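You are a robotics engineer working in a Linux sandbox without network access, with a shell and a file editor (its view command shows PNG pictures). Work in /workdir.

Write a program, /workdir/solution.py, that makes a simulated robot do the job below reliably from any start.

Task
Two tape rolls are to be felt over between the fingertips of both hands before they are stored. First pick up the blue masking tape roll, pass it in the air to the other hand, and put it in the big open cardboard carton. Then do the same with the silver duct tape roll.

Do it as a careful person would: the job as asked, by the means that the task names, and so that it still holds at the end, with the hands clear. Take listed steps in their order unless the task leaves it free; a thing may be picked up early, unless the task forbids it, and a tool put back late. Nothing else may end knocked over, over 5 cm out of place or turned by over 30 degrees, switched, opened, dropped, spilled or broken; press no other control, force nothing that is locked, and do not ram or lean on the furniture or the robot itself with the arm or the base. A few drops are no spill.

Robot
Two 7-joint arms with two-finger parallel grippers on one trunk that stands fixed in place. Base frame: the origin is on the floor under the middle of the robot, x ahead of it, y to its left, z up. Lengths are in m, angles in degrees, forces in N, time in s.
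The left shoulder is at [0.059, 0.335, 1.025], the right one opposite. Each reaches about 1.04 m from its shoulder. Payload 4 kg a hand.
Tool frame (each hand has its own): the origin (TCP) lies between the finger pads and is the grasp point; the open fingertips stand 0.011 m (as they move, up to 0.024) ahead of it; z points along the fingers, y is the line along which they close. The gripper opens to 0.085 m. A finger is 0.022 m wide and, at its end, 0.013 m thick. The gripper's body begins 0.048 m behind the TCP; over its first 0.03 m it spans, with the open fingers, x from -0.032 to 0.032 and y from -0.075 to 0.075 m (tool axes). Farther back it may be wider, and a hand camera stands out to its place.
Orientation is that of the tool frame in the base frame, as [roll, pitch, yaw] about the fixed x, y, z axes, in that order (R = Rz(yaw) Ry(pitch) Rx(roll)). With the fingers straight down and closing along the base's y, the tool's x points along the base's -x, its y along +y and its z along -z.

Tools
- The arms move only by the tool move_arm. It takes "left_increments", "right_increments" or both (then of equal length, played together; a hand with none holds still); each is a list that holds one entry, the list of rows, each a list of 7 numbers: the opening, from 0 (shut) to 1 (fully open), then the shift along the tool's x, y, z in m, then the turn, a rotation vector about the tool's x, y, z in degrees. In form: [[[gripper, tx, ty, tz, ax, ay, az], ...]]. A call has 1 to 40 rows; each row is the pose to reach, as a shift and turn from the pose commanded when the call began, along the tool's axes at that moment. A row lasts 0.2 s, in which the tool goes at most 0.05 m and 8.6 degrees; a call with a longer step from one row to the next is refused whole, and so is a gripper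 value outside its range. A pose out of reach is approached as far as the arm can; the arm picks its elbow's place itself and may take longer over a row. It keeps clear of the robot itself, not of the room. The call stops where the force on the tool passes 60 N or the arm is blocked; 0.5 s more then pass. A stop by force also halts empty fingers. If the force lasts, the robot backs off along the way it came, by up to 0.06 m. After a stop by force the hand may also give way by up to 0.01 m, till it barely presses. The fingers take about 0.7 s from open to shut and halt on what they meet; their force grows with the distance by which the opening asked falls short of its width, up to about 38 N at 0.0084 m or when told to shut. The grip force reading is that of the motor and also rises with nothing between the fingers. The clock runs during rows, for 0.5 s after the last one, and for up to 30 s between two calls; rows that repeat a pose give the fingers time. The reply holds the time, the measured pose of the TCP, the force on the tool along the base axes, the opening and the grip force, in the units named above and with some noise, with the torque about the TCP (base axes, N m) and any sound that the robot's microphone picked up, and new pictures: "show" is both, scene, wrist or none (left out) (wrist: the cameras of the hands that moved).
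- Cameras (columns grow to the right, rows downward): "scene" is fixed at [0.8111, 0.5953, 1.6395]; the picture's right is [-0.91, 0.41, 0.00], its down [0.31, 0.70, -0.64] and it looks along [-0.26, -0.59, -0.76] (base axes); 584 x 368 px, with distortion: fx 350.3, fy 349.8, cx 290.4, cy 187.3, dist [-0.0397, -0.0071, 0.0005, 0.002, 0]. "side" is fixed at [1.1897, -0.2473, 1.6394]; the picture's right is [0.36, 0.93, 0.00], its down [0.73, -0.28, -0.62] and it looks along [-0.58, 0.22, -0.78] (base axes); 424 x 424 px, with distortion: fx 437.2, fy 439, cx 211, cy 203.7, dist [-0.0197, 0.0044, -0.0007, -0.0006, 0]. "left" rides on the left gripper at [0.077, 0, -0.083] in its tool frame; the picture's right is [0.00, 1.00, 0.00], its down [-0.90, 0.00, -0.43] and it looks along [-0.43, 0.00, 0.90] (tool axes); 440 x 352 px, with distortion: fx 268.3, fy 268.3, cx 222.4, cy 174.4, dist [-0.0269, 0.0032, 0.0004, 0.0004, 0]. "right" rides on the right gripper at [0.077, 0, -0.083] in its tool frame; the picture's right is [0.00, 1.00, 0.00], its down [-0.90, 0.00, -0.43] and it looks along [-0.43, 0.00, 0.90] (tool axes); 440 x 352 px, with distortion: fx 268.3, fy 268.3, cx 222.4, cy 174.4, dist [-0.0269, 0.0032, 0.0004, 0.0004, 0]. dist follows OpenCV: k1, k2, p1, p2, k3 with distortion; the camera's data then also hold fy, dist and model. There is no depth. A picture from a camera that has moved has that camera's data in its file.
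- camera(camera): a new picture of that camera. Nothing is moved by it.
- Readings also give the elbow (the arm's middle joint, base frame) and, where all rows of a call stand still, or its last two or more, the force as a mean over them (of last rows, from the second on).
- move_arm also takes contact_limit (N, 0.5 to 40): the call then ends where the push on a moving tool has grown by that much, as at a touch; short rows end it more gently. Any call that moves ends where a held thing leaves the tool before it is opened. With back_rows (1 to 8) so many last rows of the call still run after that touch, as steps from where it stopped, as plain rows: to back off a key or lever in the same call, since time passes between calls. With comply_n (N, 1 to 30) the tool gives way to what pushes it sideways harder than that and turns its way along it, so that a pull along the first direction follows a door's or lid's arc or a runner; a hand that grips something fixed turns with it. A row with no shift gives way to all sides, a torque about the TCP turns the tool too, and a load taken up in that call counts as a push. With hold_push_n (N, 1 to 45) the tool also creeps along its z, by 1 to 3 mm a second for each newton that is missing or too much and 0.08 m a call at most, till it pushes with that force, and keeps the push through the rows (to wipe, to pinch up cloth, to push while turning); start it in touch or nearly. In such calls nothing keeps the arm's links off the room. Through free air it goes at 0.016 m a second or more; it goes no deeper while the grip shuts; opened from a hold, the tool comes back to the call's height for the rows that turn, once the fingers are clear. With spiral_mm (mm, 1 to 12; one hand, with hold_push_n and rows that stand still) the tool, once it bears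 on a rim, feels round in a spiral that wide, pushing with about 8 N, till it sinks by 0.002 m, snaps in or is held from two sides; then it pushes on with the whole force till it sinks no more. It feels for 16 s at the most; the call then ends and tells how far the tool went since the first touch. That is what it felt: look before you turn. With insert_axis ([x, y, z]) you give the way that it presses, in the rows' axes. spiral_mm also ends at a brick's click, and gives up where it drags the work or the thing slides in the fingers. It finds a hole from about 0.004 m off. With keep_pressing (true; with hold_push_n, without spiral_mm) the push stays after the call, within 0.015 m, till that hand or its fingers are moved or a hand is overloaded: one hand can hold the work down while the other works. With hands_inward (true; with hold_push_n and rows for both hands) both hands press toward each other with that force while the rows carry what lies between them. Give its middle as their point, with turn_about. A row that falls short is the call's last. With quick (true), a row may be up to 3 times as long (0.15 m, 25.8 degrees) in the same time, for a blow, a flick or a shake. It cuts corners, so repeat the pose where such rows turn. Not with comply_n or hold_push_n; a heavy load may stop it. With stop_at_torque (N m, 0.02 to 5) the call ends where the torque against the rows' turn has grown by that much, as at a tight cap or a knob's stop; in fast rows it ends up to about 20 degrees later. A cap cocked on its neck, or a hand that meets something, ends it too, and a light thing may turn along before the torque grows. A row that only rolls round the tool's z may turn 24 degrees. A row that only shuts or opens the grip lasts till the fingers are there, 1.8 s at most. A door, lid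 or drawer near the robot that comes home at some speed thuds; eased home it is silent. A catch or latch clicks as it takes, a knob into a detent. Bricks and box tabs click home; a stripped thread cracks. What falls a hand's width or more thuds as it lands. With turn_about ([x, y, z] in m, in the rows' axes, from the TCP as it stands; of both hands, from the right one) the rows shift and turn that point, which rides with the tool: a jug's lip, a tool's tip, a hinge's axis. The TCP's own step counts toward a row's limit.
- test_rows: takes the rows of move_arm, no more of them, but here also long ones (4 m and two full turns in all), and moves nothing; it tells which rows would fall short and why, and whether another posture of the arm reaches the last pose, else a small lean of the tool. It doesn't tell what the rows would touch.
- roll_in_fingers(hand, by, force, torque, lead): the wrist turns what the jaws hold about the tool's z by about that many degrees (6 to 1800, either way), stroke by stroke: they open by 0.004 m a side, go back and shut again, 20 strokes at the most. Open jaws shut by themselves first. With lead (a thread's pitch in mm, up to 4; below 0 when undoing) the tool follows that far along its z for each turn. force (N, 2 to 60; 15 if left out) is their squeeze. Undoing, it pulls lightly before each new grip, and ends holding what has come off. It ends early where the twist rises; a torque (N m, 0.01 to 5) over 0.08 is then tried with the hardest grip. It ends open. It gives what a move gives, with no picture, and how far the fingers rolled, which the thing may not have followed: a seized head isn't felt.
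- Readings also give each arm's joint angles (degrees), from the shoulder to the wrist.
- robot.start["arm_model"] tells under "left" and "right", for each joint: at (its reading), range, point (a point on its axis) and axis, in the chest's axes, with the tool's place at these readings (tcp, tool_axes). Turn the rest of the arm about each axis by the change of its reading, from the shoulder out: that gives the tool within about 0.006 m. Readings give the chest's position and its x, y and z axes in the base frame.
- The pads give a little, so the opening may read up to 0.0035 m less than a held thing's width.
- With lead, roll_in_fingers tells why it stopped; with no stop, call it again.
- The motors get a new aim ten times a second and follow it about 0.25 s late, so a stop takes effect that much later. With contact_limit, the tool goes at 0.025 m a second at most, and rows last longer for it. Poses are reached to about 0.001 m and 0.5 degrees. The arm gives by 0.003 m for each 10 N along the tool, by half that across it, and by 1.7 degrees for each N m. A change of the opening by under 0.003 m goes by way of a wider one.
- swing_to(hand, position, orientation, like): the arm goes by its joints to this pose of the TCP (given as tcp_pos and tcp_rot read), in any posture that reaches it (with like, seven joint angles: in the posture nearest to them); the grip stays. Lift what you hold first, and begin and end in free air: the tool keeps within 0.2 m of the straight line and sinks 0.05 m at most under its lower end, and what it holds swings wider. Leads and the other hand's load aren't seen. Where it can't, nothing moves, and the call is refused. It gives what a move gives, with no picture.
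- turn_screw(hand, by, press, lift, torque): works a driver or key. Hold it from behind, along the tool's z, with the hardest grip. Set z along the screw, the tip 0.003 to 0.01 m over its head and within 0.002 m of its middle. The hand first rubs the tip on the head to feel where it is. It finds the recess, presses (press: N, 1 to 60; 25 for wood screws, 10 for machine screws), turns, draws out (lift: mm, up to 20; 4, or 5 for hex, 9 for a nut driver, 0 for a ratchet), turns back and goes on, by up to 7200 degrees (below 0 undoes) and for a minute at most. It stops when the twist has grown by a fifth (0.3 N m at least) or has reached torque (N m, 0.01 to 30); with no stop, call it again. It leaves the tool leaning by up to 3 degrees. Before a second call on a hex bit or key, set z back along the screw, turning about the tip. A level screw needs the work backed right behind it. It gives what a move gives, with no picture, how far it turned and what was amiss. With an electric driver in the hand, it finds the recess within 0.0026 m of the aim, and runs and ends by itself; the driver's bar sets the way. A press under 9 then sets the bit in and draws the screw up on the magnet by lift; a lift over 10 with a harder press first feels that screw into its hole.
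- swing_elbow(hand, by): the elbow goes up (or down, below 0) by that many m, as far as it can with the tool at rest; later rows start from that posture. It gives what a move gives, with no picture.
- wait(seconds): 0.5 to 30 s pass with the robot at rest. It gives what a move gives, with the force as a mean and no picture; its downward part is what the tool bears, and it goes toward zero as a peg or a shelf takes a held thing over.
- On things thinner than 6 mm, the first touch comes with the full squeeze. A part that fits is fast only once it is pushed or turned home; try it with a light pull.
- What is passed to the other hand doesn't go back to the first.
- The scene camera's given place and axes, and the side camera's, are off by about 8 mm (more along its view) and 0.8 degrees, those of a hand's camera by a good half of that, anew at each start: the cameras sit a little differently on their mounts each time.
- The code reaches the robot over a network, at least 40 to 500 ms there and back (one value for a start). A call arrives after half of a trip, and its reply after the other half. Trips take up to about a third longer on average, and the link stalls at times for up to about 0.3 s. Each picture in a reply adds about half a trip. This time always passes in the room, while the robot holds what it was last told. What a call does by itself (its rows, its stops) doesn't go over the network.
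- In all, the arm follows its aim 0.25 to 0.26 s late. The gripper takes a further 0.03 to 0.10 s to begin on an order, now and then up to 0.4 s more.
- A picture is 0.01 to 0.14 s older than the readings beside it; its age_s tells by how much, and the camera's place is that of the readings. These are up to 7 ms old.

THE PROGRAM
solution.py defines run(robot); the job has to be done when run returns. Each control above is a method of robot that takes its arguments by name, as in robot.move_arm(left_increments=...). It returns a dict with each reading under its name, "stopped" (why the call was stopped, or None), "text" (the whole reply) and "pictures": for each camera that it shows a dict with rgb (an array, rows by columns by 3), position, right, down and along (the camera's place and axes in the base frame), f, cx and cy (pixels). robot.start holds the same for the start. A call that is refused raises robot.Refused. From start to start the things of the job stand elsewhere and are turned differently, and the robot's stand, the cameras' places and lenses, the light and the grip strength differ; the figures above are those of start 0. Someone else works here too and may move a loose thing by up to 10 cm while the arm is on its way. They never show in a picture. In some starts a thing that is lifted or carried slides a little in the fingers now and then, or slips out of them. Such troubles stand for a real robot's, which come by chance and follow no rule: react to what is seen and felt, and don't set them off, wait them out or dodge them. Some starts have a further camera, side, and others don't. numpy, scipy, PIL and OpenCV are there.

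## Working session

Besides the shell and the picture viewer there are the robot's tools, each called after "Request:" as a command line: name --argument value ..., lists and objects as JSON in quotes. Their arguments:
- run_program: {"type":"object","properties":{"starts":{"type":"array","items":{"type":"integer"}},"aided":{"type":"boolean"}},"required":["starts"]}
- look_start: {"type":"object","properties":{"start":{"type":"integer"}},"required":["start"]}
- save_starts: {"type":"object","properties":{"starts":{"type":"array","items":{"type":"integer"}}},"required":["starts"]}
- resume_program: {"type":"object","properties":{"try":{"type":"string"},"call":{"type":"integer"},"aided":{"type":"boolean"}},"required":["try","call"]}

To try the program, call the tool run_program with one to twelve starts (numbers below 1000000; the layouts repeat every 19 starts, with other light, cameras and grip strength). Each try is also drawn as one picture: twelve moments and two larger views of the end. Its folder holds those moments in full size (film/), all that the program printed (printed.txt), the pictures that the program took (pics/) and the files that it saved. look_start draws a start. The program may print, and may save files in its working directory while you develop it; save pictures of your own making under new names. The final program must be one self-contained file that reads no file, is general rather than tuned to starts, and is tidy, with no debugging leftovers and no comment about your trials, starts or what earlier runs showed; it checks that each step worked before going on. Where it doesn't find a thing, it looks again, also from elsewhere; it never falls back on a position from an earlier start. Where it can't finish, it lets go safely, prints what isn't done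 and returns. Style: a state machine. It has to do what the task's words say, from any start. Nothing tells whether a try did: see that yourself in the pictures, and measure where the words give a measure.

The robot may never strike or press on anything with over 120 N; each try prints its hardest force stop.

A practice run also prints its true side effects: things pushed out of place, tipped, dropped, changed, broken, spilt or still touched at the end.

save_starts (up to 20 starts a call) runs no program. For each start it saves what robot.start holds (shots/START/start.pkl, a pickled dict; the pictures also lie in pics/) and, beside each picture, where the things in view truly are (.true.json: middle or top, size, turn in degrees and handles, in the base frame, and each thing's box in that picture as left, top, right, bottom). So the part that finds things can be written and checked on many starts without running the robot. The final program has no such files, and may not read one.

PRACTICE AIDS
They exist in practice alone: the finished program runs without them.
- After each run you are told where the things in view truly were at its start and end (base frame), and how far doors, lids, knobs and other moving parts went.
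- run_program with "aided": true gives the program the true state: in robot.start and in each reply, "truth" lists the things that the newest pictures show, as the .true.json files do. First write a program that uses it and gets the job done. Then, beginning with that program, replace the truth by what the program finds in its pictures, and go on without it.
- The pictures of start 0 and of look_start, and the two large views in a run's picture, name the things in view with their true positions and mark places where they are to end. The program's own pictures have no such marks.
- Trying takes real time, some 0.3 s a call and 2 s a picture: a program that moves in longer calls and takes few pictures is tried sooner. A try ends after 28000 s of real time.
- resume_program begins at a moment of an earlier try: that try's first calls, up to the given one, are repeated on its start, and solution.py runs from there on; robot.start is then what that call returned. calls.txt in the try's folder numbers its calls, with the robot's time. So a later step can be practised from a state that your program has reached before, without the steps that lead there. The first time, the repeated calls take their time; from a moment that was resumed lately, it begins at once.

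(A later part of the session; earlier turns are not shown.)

View /workdir/view/a.png

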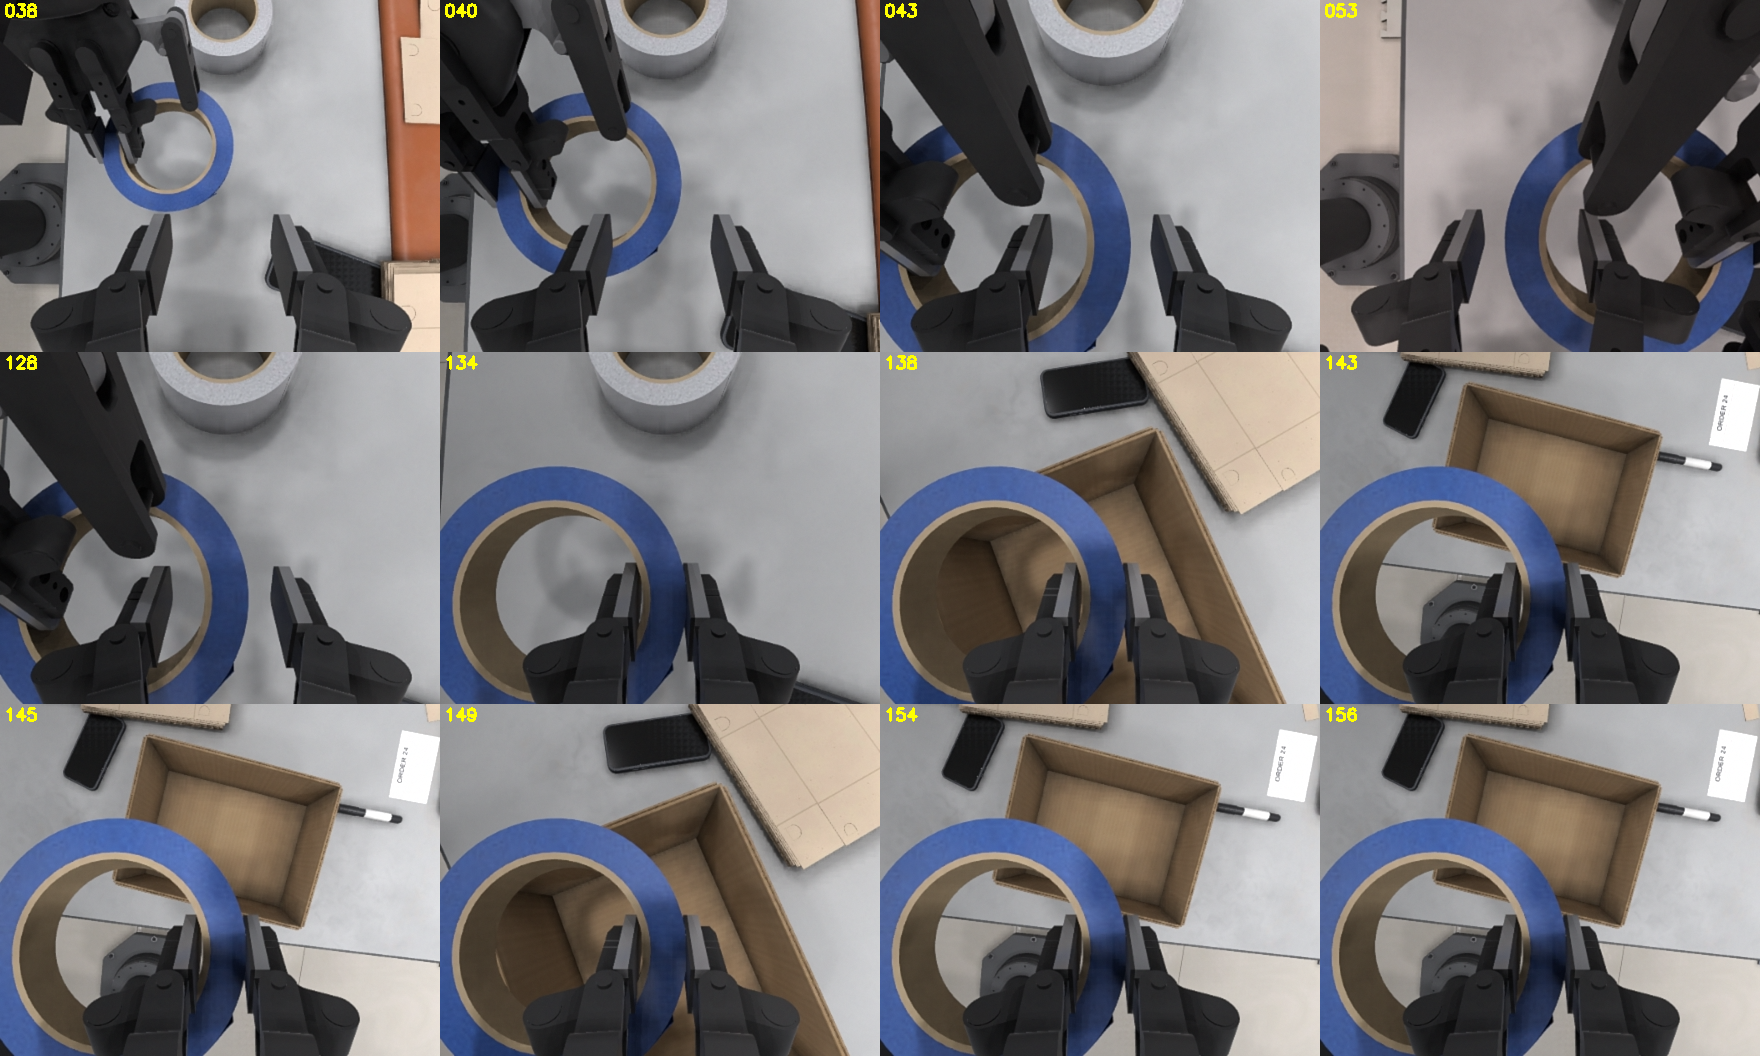

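```bash
cd /workdir; cat dev/p1_geometry.py dev/p2_vision.py
```

```text
from dataclasses import dataclass
from enum import Enum, auto
from itertools import product

import cv2
import numpy as np
from scipy.optimize import least_squares
from scipy.spatial import cKDTree
from scipy.spatial.transform import Rotation

UP = np.array([0.0, 0.0, 1.0])


# ------------------------------------------------------------------ the things

@dataclass(frozen=True)
class Roll:
    """A kind of tape roll: its outer radius, the radii of its card core, and its height."""
    name: str
    blue: bool
    outer: float
    core: float
    bore: float
    height: float


MASKING_TAPE = Roll("blue masking tape roll", True, 0.056, 0.041, 0.038, 0.025)
DUCT_TAPE = Roll("silver duct tape roll", False, 0.0575, 0.041, 0.038, 0.048)

CARTON_INSIDE = np.array([0.1355, 0.1005])      # half length and half width
CARTON_WALL = 0.0035
CARTON_RIM = CARTON_INSIDE + CARTON_WALL
CARTON_FLAPS = np.array([0.163, 0.128])
CARTON_HEIGHT = 0.15
CARTON_FLOOR = 0.006

WORK_MIDDLE = (0.65, 0.0)                       # the area in which things are looked for
WORK_REACH = (0.35, 0.8)


def unit(v):
    return v / np.linalg.norm(v, axis=-1, keepdims=True)


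def ramp(values, zero, one):
    """Rises evenly from 0 to 1 between these two values."""
    return np.clip((values - zero) / (one - zero), 0.0, 1.0)


def about_z(degrees):
    return Rotation.from_euler("z", degrees, degrees=True).as_matrix()


def tipped_to(axis):
    """The smallest rotation that takes the vertical to this axis."""
    hinge = np.cross(UP, axis)
    sine = np.linalg.norm(hinge)
    if sine < 1e-9:
        return np.eye(3)
    return Rotation.from_rotvec(hinge / sine * np.arctan2(sine, axis[2])).as_matrix()


def angle_between(a, b):
    return float(np.degrees(np.arccos(np.clip(a @ b, -1.0, 1.0))))


def circle(count):
    angle = np.linspace(0.0, 2.0 * np.pi, count, endpoint=False)
    return np.column_stack([np.cos(angle), np.sin(angle), np.zeros(count)])


def grid_around(middle, reach, step):
    """All points of a regular grid; reach and step are given for each dimension."""
    lines = [m + s * np.arange(-round(r / s), round(r / s) + 1) for m, r, s in zip(middle, reach, step)]
    return np.stack(np.meshgrid(*lines, indexing="ij"), axis=-1).reshape(-1, len(lines))


@dataclass(frozen=True)
class Pose:
    """A place and an orientation."""
    p: np.ndarray
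    R: np.ndarray

    def to_base(self, points):
        return points @ self.R.T + self.p

    def to_own(self, points):
        return (points - self.p) @ self.R

    def shifted(self, by):
        return Pose(self.p + by, self.R)

    def backed(self, distance):
        return self.shifted(-distance * self.R[:, 2])


@dataclass(frozen=True)
class Ring:
    """Where a roll is: its middle, and the axis that leaves its upper face."""
    roll: Roll
    middle: np.ndarray
    axis: np.ndarray

    @property
    def tilt(self):
        return angle_between(self.axis, UP)

    @property
    def lowest(self):
        return float(self.outline()[:, 2].min())

    def outline(self):
        rim = circle(32) @ tipped_to(self.axis).T * self.roll.outer + self.middle
        half = self.axis * self.roll.height / 2
        return np.vstack([rim + half, rim - half])

    def facing(self, way):
        """The same roll, with the face that looks this way taken as its upper one."""
        return self if self.axis @ way >= 0 else Ring(self.roll, self.middle, -self.axis)

    def seen_from(self, pose):
        return Ring(self.roll, pose.to_own(self.middle), self.axis @ pose.R)

    def carried_by(self, pose):
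        return Ring(self.roll, pose.to_base(self.middle), pose.R @ self.axis)

    def distance(self, points):
        """From each point to the roll, taken as a solid cylinder."""
        offset = points - self.middle
        along = offset @ self.axis
        across = np.linalg.norm(offset - along[..., None] * self.axis, axis=-1)
        return outside(across - self.roll.outer, np.abs(along) - self.roll.height / 2)


@dataclass(frozen=True)
class Carton:
    """Where the carton is: the middle of its foot, with its length along the pose's x."""
    pose: Pose

    @property
    def rim(self):
        return self.pose.p[2] + CARTON_HEIGHT

    @property
    def floor(self):
        return self.pose.p[2] + CARTON_FLOOR

    def distance(self, points):
        """From each point to the carton, taken as a solid block with its flaps."""
        own = self.pose.to_own(points)
        over = np.abs(own[..., :2]) - CARTON_FLAPS
        return outside(outside(over[..., 0], over[..., 1]), own[..., 2] - CARTON_HEIGHT)

    def outline(self):
        corners = grid_around((0.0, 0.0, 0.5), (1.0, 1.0, 0.5), (1.0, 1.0, 0.5))
        return self.pose.to_base(corners * (*CARTON_FLAPS, CARTON_HEIGHT))

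    def shift_from(self, other):
        """How far any part of it lies from that of the other, at the most."""
        return float(cKDTree(other.outline()).query(self.outline())[0].max())

    def holds(self, ring):
        own = self.pose.to_own(ring.middle)
        return bool(np.all(np.abs(own[:2]) < CARTON_INSIDE) and own[2] < CARTON_HEIGHT - 0.03)


def outside(a, b):
    """The signed distance to a body from those to two of its faces that stand at right angles."""
    return np.hypot(np.maximum(a, 0.0), np.maximum(b, 0.0)) + np.minimum(np.maximum(a, b), 0.0)


# -------------------------------------------------------------------- the hand

FULL_OPENING = 0.085
PAD_HALF_WIDTH = 0.011
PAD_RUBBER = 0.0013
PAD_THICKNESS = 0.0071
PAD_LENGTH = 0.0375
CAMERA_PLACE = np.array([0.077, 0.0, -0.083])
CAMERA_SIGHT = unit(np.array([-0.27, 0.0, 0.96]))    # passes just above the fingers


def fingertip(width):
    """How far the fingertips stand ahead of the TCP at this opening."""
    return np.sqrt(0.057 ** 2 - (width / 2 - 0.006) ** 2) - 0.0329


def hand_blocks(width):
    """The hand as blocks in the tool frame, each as its ranges in x, y and z."""
    y, tip = width / 2, fingertip(width)
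    finger = [((-0.011, 0.011), (y, y + 0.013), (tip - 0.038, tip)),
              ((-0.016, 0.016), (y, y + 0.016), (tip - 0.054, tip - 0.038)),
              ((-0.008, 0.008), (y, y + 0.033), (tip - 0.060, tip - 0.042)),
              ((-0.020, 0.020), (y / 2, y + 0.016), (-0.080, tip - 0.046)),
              ((-0.014, 0.014), (0.060, 0.077), (-0.095, -0.035))]
    body = [((-0.030, 0.030), (-0.020, 0.020), (-0.105, -0.048)),
            ((-0.030, 0.030), (-0.042, 0.042), (-0.105, -0.075)),
            ((-0.055, -0.030), (-0.020, 0.020), (-0.120, -0.085)),
            ((0.040, 0.100), (-0.014, 0.014), (-0.120, -0.083)),
            ((0.030, 0.080), (-0.047, 0.047), (-0.165, -0.143)),
            ((-0.039, 0.039), (-0.018, 0.018), (-0.300, -0.100)),
            ((-0.018, 0.018), (-0.039, 0.039), (-0.300, -0.100)),
            ((-0.029, 0.029), (-0.029, 0.029), (-0.300, -0.100))]
    return finger + [(x, (-b, -a), z) for x, (a, b), z in finger] + body


def block_points(block, spacing):
    """Points on a block's surface."""
    lines = [np.linspace(a, b, int(np.ceil((b - a) / spacing)) + 1) for a, b in block]
    grid = np.stack(np.meshgrid(*lines, indexing="ij"), axis=-1)
    surface = np.ones(grid.shape[:3], bool)
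    surface[1:-1, 1:-1, 1:-1] = False
    return grid[surface]


def hand_points(width, spacing=0.02):
    return np.vstack([block_points(block, spacing) for block in hand_blocks(width)])




def hand_distance(points, pose, width):
    """From each point to a hand."""
    ranges = np.array(hand_blocks(width))
    own = pose.to_own(points)[..., None, :]
    over = np.abs(own - ranges.mean(axis=2)) - np.ptp(ranges, axis=2) / 2
    return outside(outside(over[..., 0], over[..., 1]), over[..., 2]).min(axis=-1)


def leaning(heading, lean):
    """The tool's axes when the fingers lean from straight down toward a heading, with the camera on top."""
    cos, sin = np.cos(np.radians(lean)), np.sin(np.radians(lean))
    return about_z(heading) @ np.array([[cos, 0.0, sin], [0.0, -1.0, 0.0], [sin, 0.0, -cos]])


def level_lean(load):
    """The lean at which a held roll lies level."""
    return float(np.degrees(np.arctan2(load.axis[0], -load.axis[2])))

# -------------------------------------------------------------------- pictures

@dataclass(frozen=True)
class Calibration:
    """What was found out about a camera: its colour cast, and how far it sits from its given place."""
    cast: float = 0.0
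    mount_error: tuple = (0.0, 0.0, 0.0)


class View:
    """A picture with its camera model, its colours sorted into kinds, and the hands masked out."""

    def __init__(self, picture, calibration=Calibration()):
        axes = np.column_stack([picture["right"], picture["down"], picture["along"]])
        self.pose = Pose(np.asarray(picture["position"], float) + axes @ calibration.mount_error, axes)
        self.focal = np.array([picture["f"], picture.get("fy", picture["f"])])
        self.centre = np.array([picture["cx"], picture["cy"]])
        self.dist = np.asarray(picture.get("dist", np.zeros(5)), float)
        self.rgb = cv2.GaussianBlur(np.asarray(picture["rgb"], np.float32)[..., :3], (0, 0), 0.7) + 8.0
        self.light = np.log(self.rgb.mean(axis=2))
        self.warmth = np.log(self.rgb[..., 0] / self.rgb[..., 2]) - np.float32(calibration.cast)
        self.clear = np.ones(self.light.shape, np.float32)

        lit = ramp(self.light - np.percentile(self.light, 85), -1.1, -0.8)
        self.blue = ramp(self.warmth, -0.2, -0.45)
        self.silver = ramp(np.abs(self.warmth), 0.2, 0.1) * lit
        self.tan = ramp(self.warmth, 0.1, 0.25) * ramp(self.warmth, 0.8, 0.68)
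        self.bare = ramp(np.abs(cv2.blur(self.warmth, (5, 5))), 0.1, 0.05) * cv2.erode(lit, np.ones((3, 3)))
        self.brown = ramp(self.warmth, 0.27, 0.37) * ramp(self.warmth, 0.8, 0.68)

    def hide(self, points, margin=3):
        """Masks out the convex body with these points."""
        points = points[self.pose.to_own(points)[:, 2] > 0.03]
        if len(points) >= 3:
            hull = cv2.convexHull(np.round(self.project(points)).astype(np.int32))
            cv2.fillConvexPoly(self.clear, hull, 0.0)
            cv2.polylines(self.clear, [hull], True, 0.0, 2 * margin + 1)

    def hide_hand(self, pose, width):
        for block in hand_blocks(width):
            self.hide(pose.to_base(block_points(block, 0.02)))

    def project(self, points):
        own = self.pose.to_own(points)
        flat = own[..., :2] / np.maximum(own[..., 2:], 1e-3)
        x, y = flat[..., 0], flat[..., 1]
        k1, k2, p1, p2, k3 = self.dist
        xx, yy, xy = np.minimum(x * x, 2.0), np.minimum(y * y, 2.0), np.clip(x * y, -1.0, 1.0)
        r2 = np.minimum(xx + yy, 2.0)
        radial = 1.0 + r2 * (k1 + r2 * (k2 + r2 * k3))
        bent = np.stack([x * radial + 2 * p1 * xy + p2 * (r2 + 2 * xx),
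                         y * radial + 2 * p2 * xy + p1 * (r2 + 2 * yy)], axis=-1)
        return np.clip(bent * self.focal + self.centre, -5000.0, 5000.0)

    def sees(self, pixels):
        return sample(self.clear, pixels, cv2.BORDER_CONSTANT) > 0.99

    def close_to(self, colour, points, reach):
        """Which points have this colour showing within reach of them."""
        gaps = cv2.distanceTransform((colour * self.clear < 0.5).astype(np.uint8), cv2.DIST_L2, 3)
        pixels, depth = self.project(points), self.pose.to_own(points)[..., 2]
        beyond = np.linalg.norm(pixels - np.clip(pixels, 0, colour.shape[::-1]), axis=-1)
        return (depth > 0.03) & ((sample(gaps, pixels) + beyond) * depth < reach * self.focal[0])

    def find_edges(self, points, tangents, reach, strength):
        """Looks across lines for the best edge within reach. Gives its pixels, their normals and weights."""
        pixels = self.project(points)
        along = unit(self.project(points + 1e-4 * unit(tangents)) - pixels + 1e-12)
        normals = np.stack([-along[..., 1], along[..., 0]], axis=-1)
        offsets = np.arange(-reach - 1.0, reach + 1.01, 0.25)
        line = pixels[..., None, :] + normals[..., None, :] * offsets[:, None]
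        colours = sample(self.rgb, line)
        before, after = colours[..., :-8, :], colours[..., 8:, :]
        change = 2.0 * (before - after) / (before + after).mean(axis=-1, keepdims=True)
        strengths = strength(change[..., 0] - change[..., 2], change.mean(axis=-1))
        strengths *= self.sees(line[..., 4:-4, :])
        offsets = offsets[4:-4]
        best = np.argmax(strengths * (1.0 - 0.3 * (offsets / reach) ** 2), axis=-1)
        found = np.take_along_axis(strengths, best[..., None], axis=-1)[..., 0]
        weights = ramp(found, 0.03, 0.1) * self.sees(pixels) * (best > 0) * (best < len(offsets) - 1)
        return pixels + normals * offsets[best][..., None], normals, weights

    def settle(self, place, freedoms, edges, normals, weights, reach):
        """The small change that lays the points place(change) on these edges, and which of them then agree."""
        def misses(change):
            return np.sum((self.project(place(change)) - edges) * normals, axis=-1)

        change = least_squares(lambda c: np.append(misses(c) * weights, c * 100), np.zeros(freedoms),
                               loss="cauchy", f_scale=reach / 4, x_scale=0.001, max_nfev=12).x
        return change, (np.abs(misses(change)) < 1.3) & (weights > 0.3)


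def sample(image, pixels, border=cv2.BORDER_REPLICATE):
    """The image's values at these pixels."""
    flat = pixels.reshape(-1, 2).astype(np.float32)
    padded = np.resize(flat, (len(flat) // 1024 + 1, 1024, 2))
    values = cv2.remap(image, padded, None, cv2.INTER_LINEAR, borderMode=border)
    return values.reshape((-1,) + image.shape[2:])[:len(flat)].reshape(pixels.shape[:-1] + image.shape[2:])


def best_apart(scores, places, count, apart, least):
    """The indices of the best few scores whose places lie apart."""
    scores, chosen = scores.copy(), []
    while len(chosen) < count and len(scores) and scores.max() > least:
        chosen.append(int(scores.argmax()))
        scores[np.linalg.norm(places - places[chosen[-1]], axis=1) < apart] = -np.inf
    return chosen


def colour_cast(picture):
    """The warmth of grey in this camera, from the coolest of the bright things that aren't blue."""
    view = View(picture)
    bright = (view.light > np.median(view.light)) & (view.warmth > -0.35) & (view.rgb.max(axis=2) < 255)
    return float(np.percentile(view.warmth[bright], 20)) if bright.any() else 0.0


def pad_edges(width):
    """Points on and just beside three edges of the light side face of each finger pad, in the tool frame."""
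    tip, gap = fingertip(width), 0.0005
    inner, outer, rear = width / 2 + PAD_RUBBER, width / 2 + PAD_THICKNESS, tip - PAD_LENGTH
    on, beside = [], []
    for side in (-1, 1):
        for start, end, inward in (((inner, rear + 0.002), (inner, tip - 0.005), (gap, 0)),
                                   ((outer, rear + 0.002), (outer, tip - 0.014), (-gap, 0)),
                                   ((inner + 0.001, rear), (outer - 0.001, rear), (0, gap))):
            line = np.column_stack([np.full(6, PAD_HALF_WIDTH), np.linspace(start, end, 6)])
            on.append((line + (0, *inward)) * (1, side, 1))
            beside.append((line - (0, *inward)) * (1, side, 1))
    return np.array(on), np.array(beside)


def mount_error(picture, pose, width):
    """How far a hand's camera sits from its given place, in its own axes, judged by its finger pads."""
    view = View(picture)
    on, beside = (pose.to_base(points) for points in pad_edges(width))
    error = np.zeros(3)
    for reach, step, blur in (((0.014, 0.014, 0.022), 0.001, 1.0), ((0.0015,) * 3, 0.00025, 0.3)):
        light = cv2.GaussianBlur(view.light, (0, 0), blur)
        errors = grid_around(error, reach, (step,) * 3)
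        shift = (errors @ view.pose.R.T)[:, None, None]
        contrast = sample(light, view.project(on - shift)) - sample(light, view.project(beside - shift))
        edges = np.tanh(contrast / 0.3).mean(axis=2)
        scores = (edges.mean(axis=1) + edges.min(axis=1)) / 2
        error = errors[scores.argmax()]
    return tuple(error) if scores.max() > 0.55 else None


# --------------------------------------------------------------- finding a roll

def ring_likeness(view, roll, middles, axes):
    """For each guess, how well the face has the roll's colour and the wall of the bore is tan."""
    across = unit(np.cross(axes, [0.6, 0.8, 0.003]))
    spokes = circle(16)[:, :2] @ np.stack([across, np.cross(axes, across)], axis=1)
    facing = np.sign(np.sum((view.pose.p - middles) * axes, axis=1, keepdims=True))
    outward = (axes * facing)[:, None]
    faces = middles[:, None] + outward * roll.height / 2 + spokes * (roll.outer + roll.core) / 2
    walls = middles[:, None] + outward * (roll.height / 2 - 0.012) + spokes * roll.bore
    on_face, on_wall = view.project(faces), view.project(walls)
    face_shows = view.sees(on_face)
    wall_shows = ramp(np.sum(unit(walls - view.pose.p) * spokes, axis=-1), -0.1, 0.25) * face_shows * view.sees(on_wall)
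    face = sample(view.blue if roll.blue else view.silver, on_face)
    return (np.sum(face * face_shows, axis=1) / (face_shows.sum(axis=1) + 1.0) *
            np.sum(face * sample(view.tan, on_wall) * wall_shows, axis=1) / (wall_shows.sum(axis=1) + 0.5))


def ring_circles(ring, eye):
    """The core's edge and the rim of the near face, then those of the far face; and which points show."""
    roll, spokes = ring.roll, circle(72) @ tipped_to(ring.axis).T
    half = ring.axis * roll.height / 2
    points = np.array([ring.middle + lift + spokes * radius for radius, lift in
                       ((roll.core, half), (roll.outer, half), (roll.bore, -half), (roll.outer, -half))])
    sight = eye - points[2]
    exits = points[2] + sight * (roll.height / np.maximum(sight @ ring.axis, 1e-6))[:, None]
    shows = np.ones(points.shape[:2], bool)
    shows[2] = np.linalg.norm(exits - ring.middle - half, axis=1) < roll.bore - 0.002
    shows[3] = np.sum(unit(eye - points[3]) * spokes, axis=1) > 0.15
    return points, shows


def fit_ring(view, ring):
    """Moves a guess onto the roll's edges. Gives the roll and a score, which is zero unless it is one."""
    def strength(warmer, lighter):
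        strengths = np.hypot(warmer, lighter)
        strengths[0] = warmer[0]
        return strengths

    ring = ring.facing(view.pose.p - ring.middle)
    scale = view.focal[0] / np.linalg.norm(view.pose.p - ring.middle)
    for reach in np.clip(scale * np.array([0.006, 0.004, 0.002, 0.001]), 2.0, 12.0):
        points, shows = ring_circles(ring, view.pose.p)
        shows &= view.sees(view.project(points))
        arms, hinges = points - ring.middle, tipped_to(ring.axis)[:, :2] / ring.roll.outer
        edges, normals, weights = view.find_edges(points, np.cross(ring.axis, arms), reach, strength)
        weights *= shows * np.array([1.0, 1.0, 0.6, 0.6])[:, None]

        def turn(change):
            return Rotation.from_rotvec(hinges @ change[3:]).as_matrix()

        change, agree = view.settle(lambda c: ring.middle + c[:3] + arms @ turn(c).T, 5,
                                    edges, normals, weights, reach)
        ring = Ring(ring.roll, ring.middle + change[:3], turn(change) @ ring.axis)
    share = agree.sum(axis=1) / (shows.sum(axis=1) + 3.0)
    likeness = ring_likeness(view, ring.roll, ring.middle[None], ring.axis[None])[0]
    is_one = share[0] > 0.7 and share[1:3].max() > 0.45 and shows[0].mean() > 0.22 and likeness > 0.35
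    return ring, is_one * agree.sum() / (shows.sum() + 20.0)


def best_ring(view, roll, middles, axes, plausible=lambda ring: True):
    """The roll as found from the most promising of these guesses, or None."""
    axes = np.broadcast_to(axes, middles.shape)
    near = view.close_to(view.tan, middles, roll.core + 0.01)
    if roll.blue:
        near &= view.close_to(view.blue, middles, roll.outer)
    middles, axes = middles[near], axes[near]
    if not len(middles):
        return None
    scores = np.concatenate([ring_likeness(view, roll, middles[i:i + 5000], axes[i:i + 5000])
                             for i in range(0, len(middles), 5000)])
    places = np.hstack([middles, axes * roll.outer])
    fits = [fit_ring(view, Ring(roll, middles[i], axes[i])) for i in best_apart(scores, places, 5, 0.025, 0.2)]
    fits = [(ring, score) for ring, score in fits if score > 0 and plausible(ring)]
    return max(fits, key=lambda fit: fit[1])[0].facing(UP) if fits else None


def resting_places(roll, level, axis, step):
    """Where the middle of a roll with this axis may be when it rests on a level within the arms' range."""
    height = level + roll.outer * np.hypot(axis[0], axis[1]) + roll.height / 2 * abs(axis[2])
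    return grid_around((*WORK_MIDDLE, height), (*WORK_REACH, 0.0), (step, step, 1.0))


def find_flat_ring(view, roll, levels):
    """A roll that lies flat on one of these levels."""
    middles = np.vstack([resting_places(roll, level, UP, 0.007) for level in levels])
    return best_ring(view, roll, middles, UP,
                     lambda ring: ring.facing(UP).tilt < 12 and
                     min(levels) - 0.03 < ring.lowest < max(levels) + 0.06)


def find_tipped_ring(view, roll, level):
    """A roll that leans on something or stands on its tread."""
    axes = [np.sin(tilt) * way + np.cos(tilt) * UP for tilt in np.radians([22, 45, 68, 90]) for way in circle(16)]
    middles = [resting_places(roll, level, axis, 0.009) for axis in axes]
    return best_ring(view, roll, np.vstack(middles), np.repeat(axes, len(middles[0]), axis=0),
                     lambda ring: level - 0.03 < ring.lowest < level + 0.06)


def find_ring_again(view, expected):
    """A roll that is at or close to its expected place."""
    def close(ring):
        return (np.linalg.norm(ring.middle - expected.middle) < 0.04 and
                angle_between(ring.facing(expected.axis).axis, expected.axis) < 20)

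    ring, score = fit_ring(view, expected)
    if not (score > 0 and close(ring)):
        middles = grid_around(expected.middle, (0.028, 0.028, 0.016), (0.004, 0.004, 0.008))
        ring = best_ring(view, expected.roll, middles, expected.axis, close)
    return ring and ring.facing(expected.axis)


def find_held_ring(view, hand, expected):
    """A roll between a hand's fingers, where it may have slid or swung from its expected place."""
    held = expected.seen_from(hand)
    middles, axes = [], []
    for turn in Rotation.from_euler("y", np.arange(-48, 49, 8)[:, None], degrees=True).as_matrix():
        middles.append(grid_around(turn @ held.middle + (0, 0, 0.008), (0.016, 0, 0.02), (0.004,) * 3))
        axes.append(np.tile(turn @ held.axis, (len(middles[-1]), 1)))

    def between_pads(ring):
        own = ring.seen_from(hand)
        return abs(own.middle[1] - held.middle[1]) < 0.012 and abs(own.axis[1]) < 0.35

    ring, score = fit_ring(view, expected)
    if score > 0 and between_pads(ring):
        return ring.facing(expected.axis)
    ring = best_ring(view, expected.roll, hand.to_base(np.vstack(middles)), np.vstack(axes) @ hand.R.T, between_pads)
    return ring and ring.facing(expected.axis)


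# ----------------------------------------------------------- finding the carton

def around_rectangle(half, height, count):
    """Points along the four sides of a level rectangle, and the outward normal at each."""
    points, normals = [], []
    for normal in circle(4).round():
        along = np.cross(UP, normal)
        spread = np.linspace(-0.88, 0.88, count)[:, None] * along
        points.append((normal + spread) * (*half, 0.0) + height * UP)
        normals.append(np.tile(normal, (count, 1)))
    return np.array(points), np.array(normals)


def carton_likeness(view, feet, turn):
    """For each guess of the carton's foot, how well it is brown inside the rim and not brown around it."""
    def brown(half, height):
        pixels = view.project(feet[:, None] + around_rectangle(half, height, 6)[0].reshape(-1, 3) @ turn.T)
        return sample(view.brown, pixels), view.sees(pixels)

    inside, inside_shows = brown(CARTON_RIM - 0.012, CARTON_HEIGHT)
    over, over_shows = brown(CARTON_RIM + 0.018, CARTON_HEIGHT)
    under, under_shows = brown(CARTON_FLAPS + 0.018, 0.0)
    around = np.minimum(np.where(over_shows, over, 1.0), np.where(under_shows, under, 1.0))
    around = np.where(over_shows & under_shows, around, np.minimum(around, 0.6))
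    return np.sum((1.5 * inside - 0.5 - around) * inside_shows, axis=1) / (inside_shows.sum(axis=1) + 5.0)


def carton_lines(carton, eye):
    """Points on the four sides of the rim and of the floor, their tangents, and which of them show."""
    eye = carton.pose.to_own(eye)
    rim, normals = around_rectangle(CARTON_INSIDE, CARTON_HEIGHT, 20)
    from_inside = np.sum((eye - rim) * normals, axis=-1, keepdims=True) < 0
    rim = rim + from_inside * normals * CARTON_WALL
    floor = around_rectangle(CARTON_INSIDE, CARTON_FLOOR, 20)[0]
    exits = floor + (eye - floor) * (CARTON_HEIGHT - CARTON_FLOOR) / (eye[2] - CARTON_FLOOR)
    shows = np.array([np.ones(rim.shape[:2], bool), np.all(np.abs(exits[..., :2]) < CARTON_INSIDE - 0.004, axis=-1)])
    return carton.pose.to_base(np.array([rim, floor])), np.cross(UP, normals) @ carton.pose.R.T, shows


def fit_carton(view, carton):
    """Moves a guess onto the carton's edges. Gives the carton and a score, which is zero unless it is one."""
    for reach in (14, 7, 3.5, 2.5):
        points, tangents, shows = carton_lines(carton, view.pose.p)
        shows &= view.sees(view.project(points))
        edges, normals, weights = view.find_edges(points, tangents, reach, np.hypot)
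        weights *= shows * np.array([1.0, 0.5])[:, None, None]
        own = carton.pose.to_own(points)

        def moved(change):
            turn = about_z(np.degrees(change[2] / CARTON_RIM[0]))
            return Pose(carton.pose.p + (*change[:2], 0.0), turn @ carton.pose.R)

        change, agree = view.settle(lambda c: moved(c).to_base(own), 3, edges, normals, weights, reach)
        carton = Carton(moved(change))
    found, sought = agree.sum(axis=2), shows.sum(axis=2)
    crosswise = min(found[:, 0::2].sum(), found[:, 1::2].sum())
    inside = view.project(carton.pose.to_base(around_rectangle(CARTON_RIM - 0.012, CARTON_HEIGHT, 20)[0]))
    brown = np.sum(sample(view.brown, inside) * view.sees(inside)) / (view.sees(inside).sum() + 2.0)
    is_one = found[0].sum() > 0.7 * sought[0].sum() and found[1].sum() >= 0.4 * sought[1].sum()
    return carton, (is_one and brown > 0.7 and crosswise >= 6) * found.sum() / (sought.sum() + 20.0)


def carton_guesses(views, level):
    """The few places on this level that look most like the carton in all these views."""
    feet = grid_around((*WORK_MIDDLE, level), (*WORK_REACH, 0.0), (0.012, 0.012, 1.0))
    feet = feet[np.any([view.close_to(view.brown, feet + CARTON_HEIGHT * UP, 0.03) for view in views], axis=0)]
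    if not len(feet):
        return []
    yaws = np.arange(0.0, 180.0, 6.0)
    scores = np.array([sum(carton_likeness(view, feet, about_z(yaw)) for view in views) for yaw in yaws])
    return [Carton(Pose(feet[i], about_z(yaws[scores[:, i].argmax()])))
            for i in best_apart(scores.max(axis=0), feet, 3, 0.015, max(0.3, scores.max() - 0.2))]


def find_carton(view, guesses):
    """The carton as found from the best of these guesses, or None."""
    fits = [fit_carton(view, guess) for guess in guesses]
    carton, score = max(fits, key=lambda fit: fit[1], default=(None, 0.0))
    return carton if score > 0 else None
```

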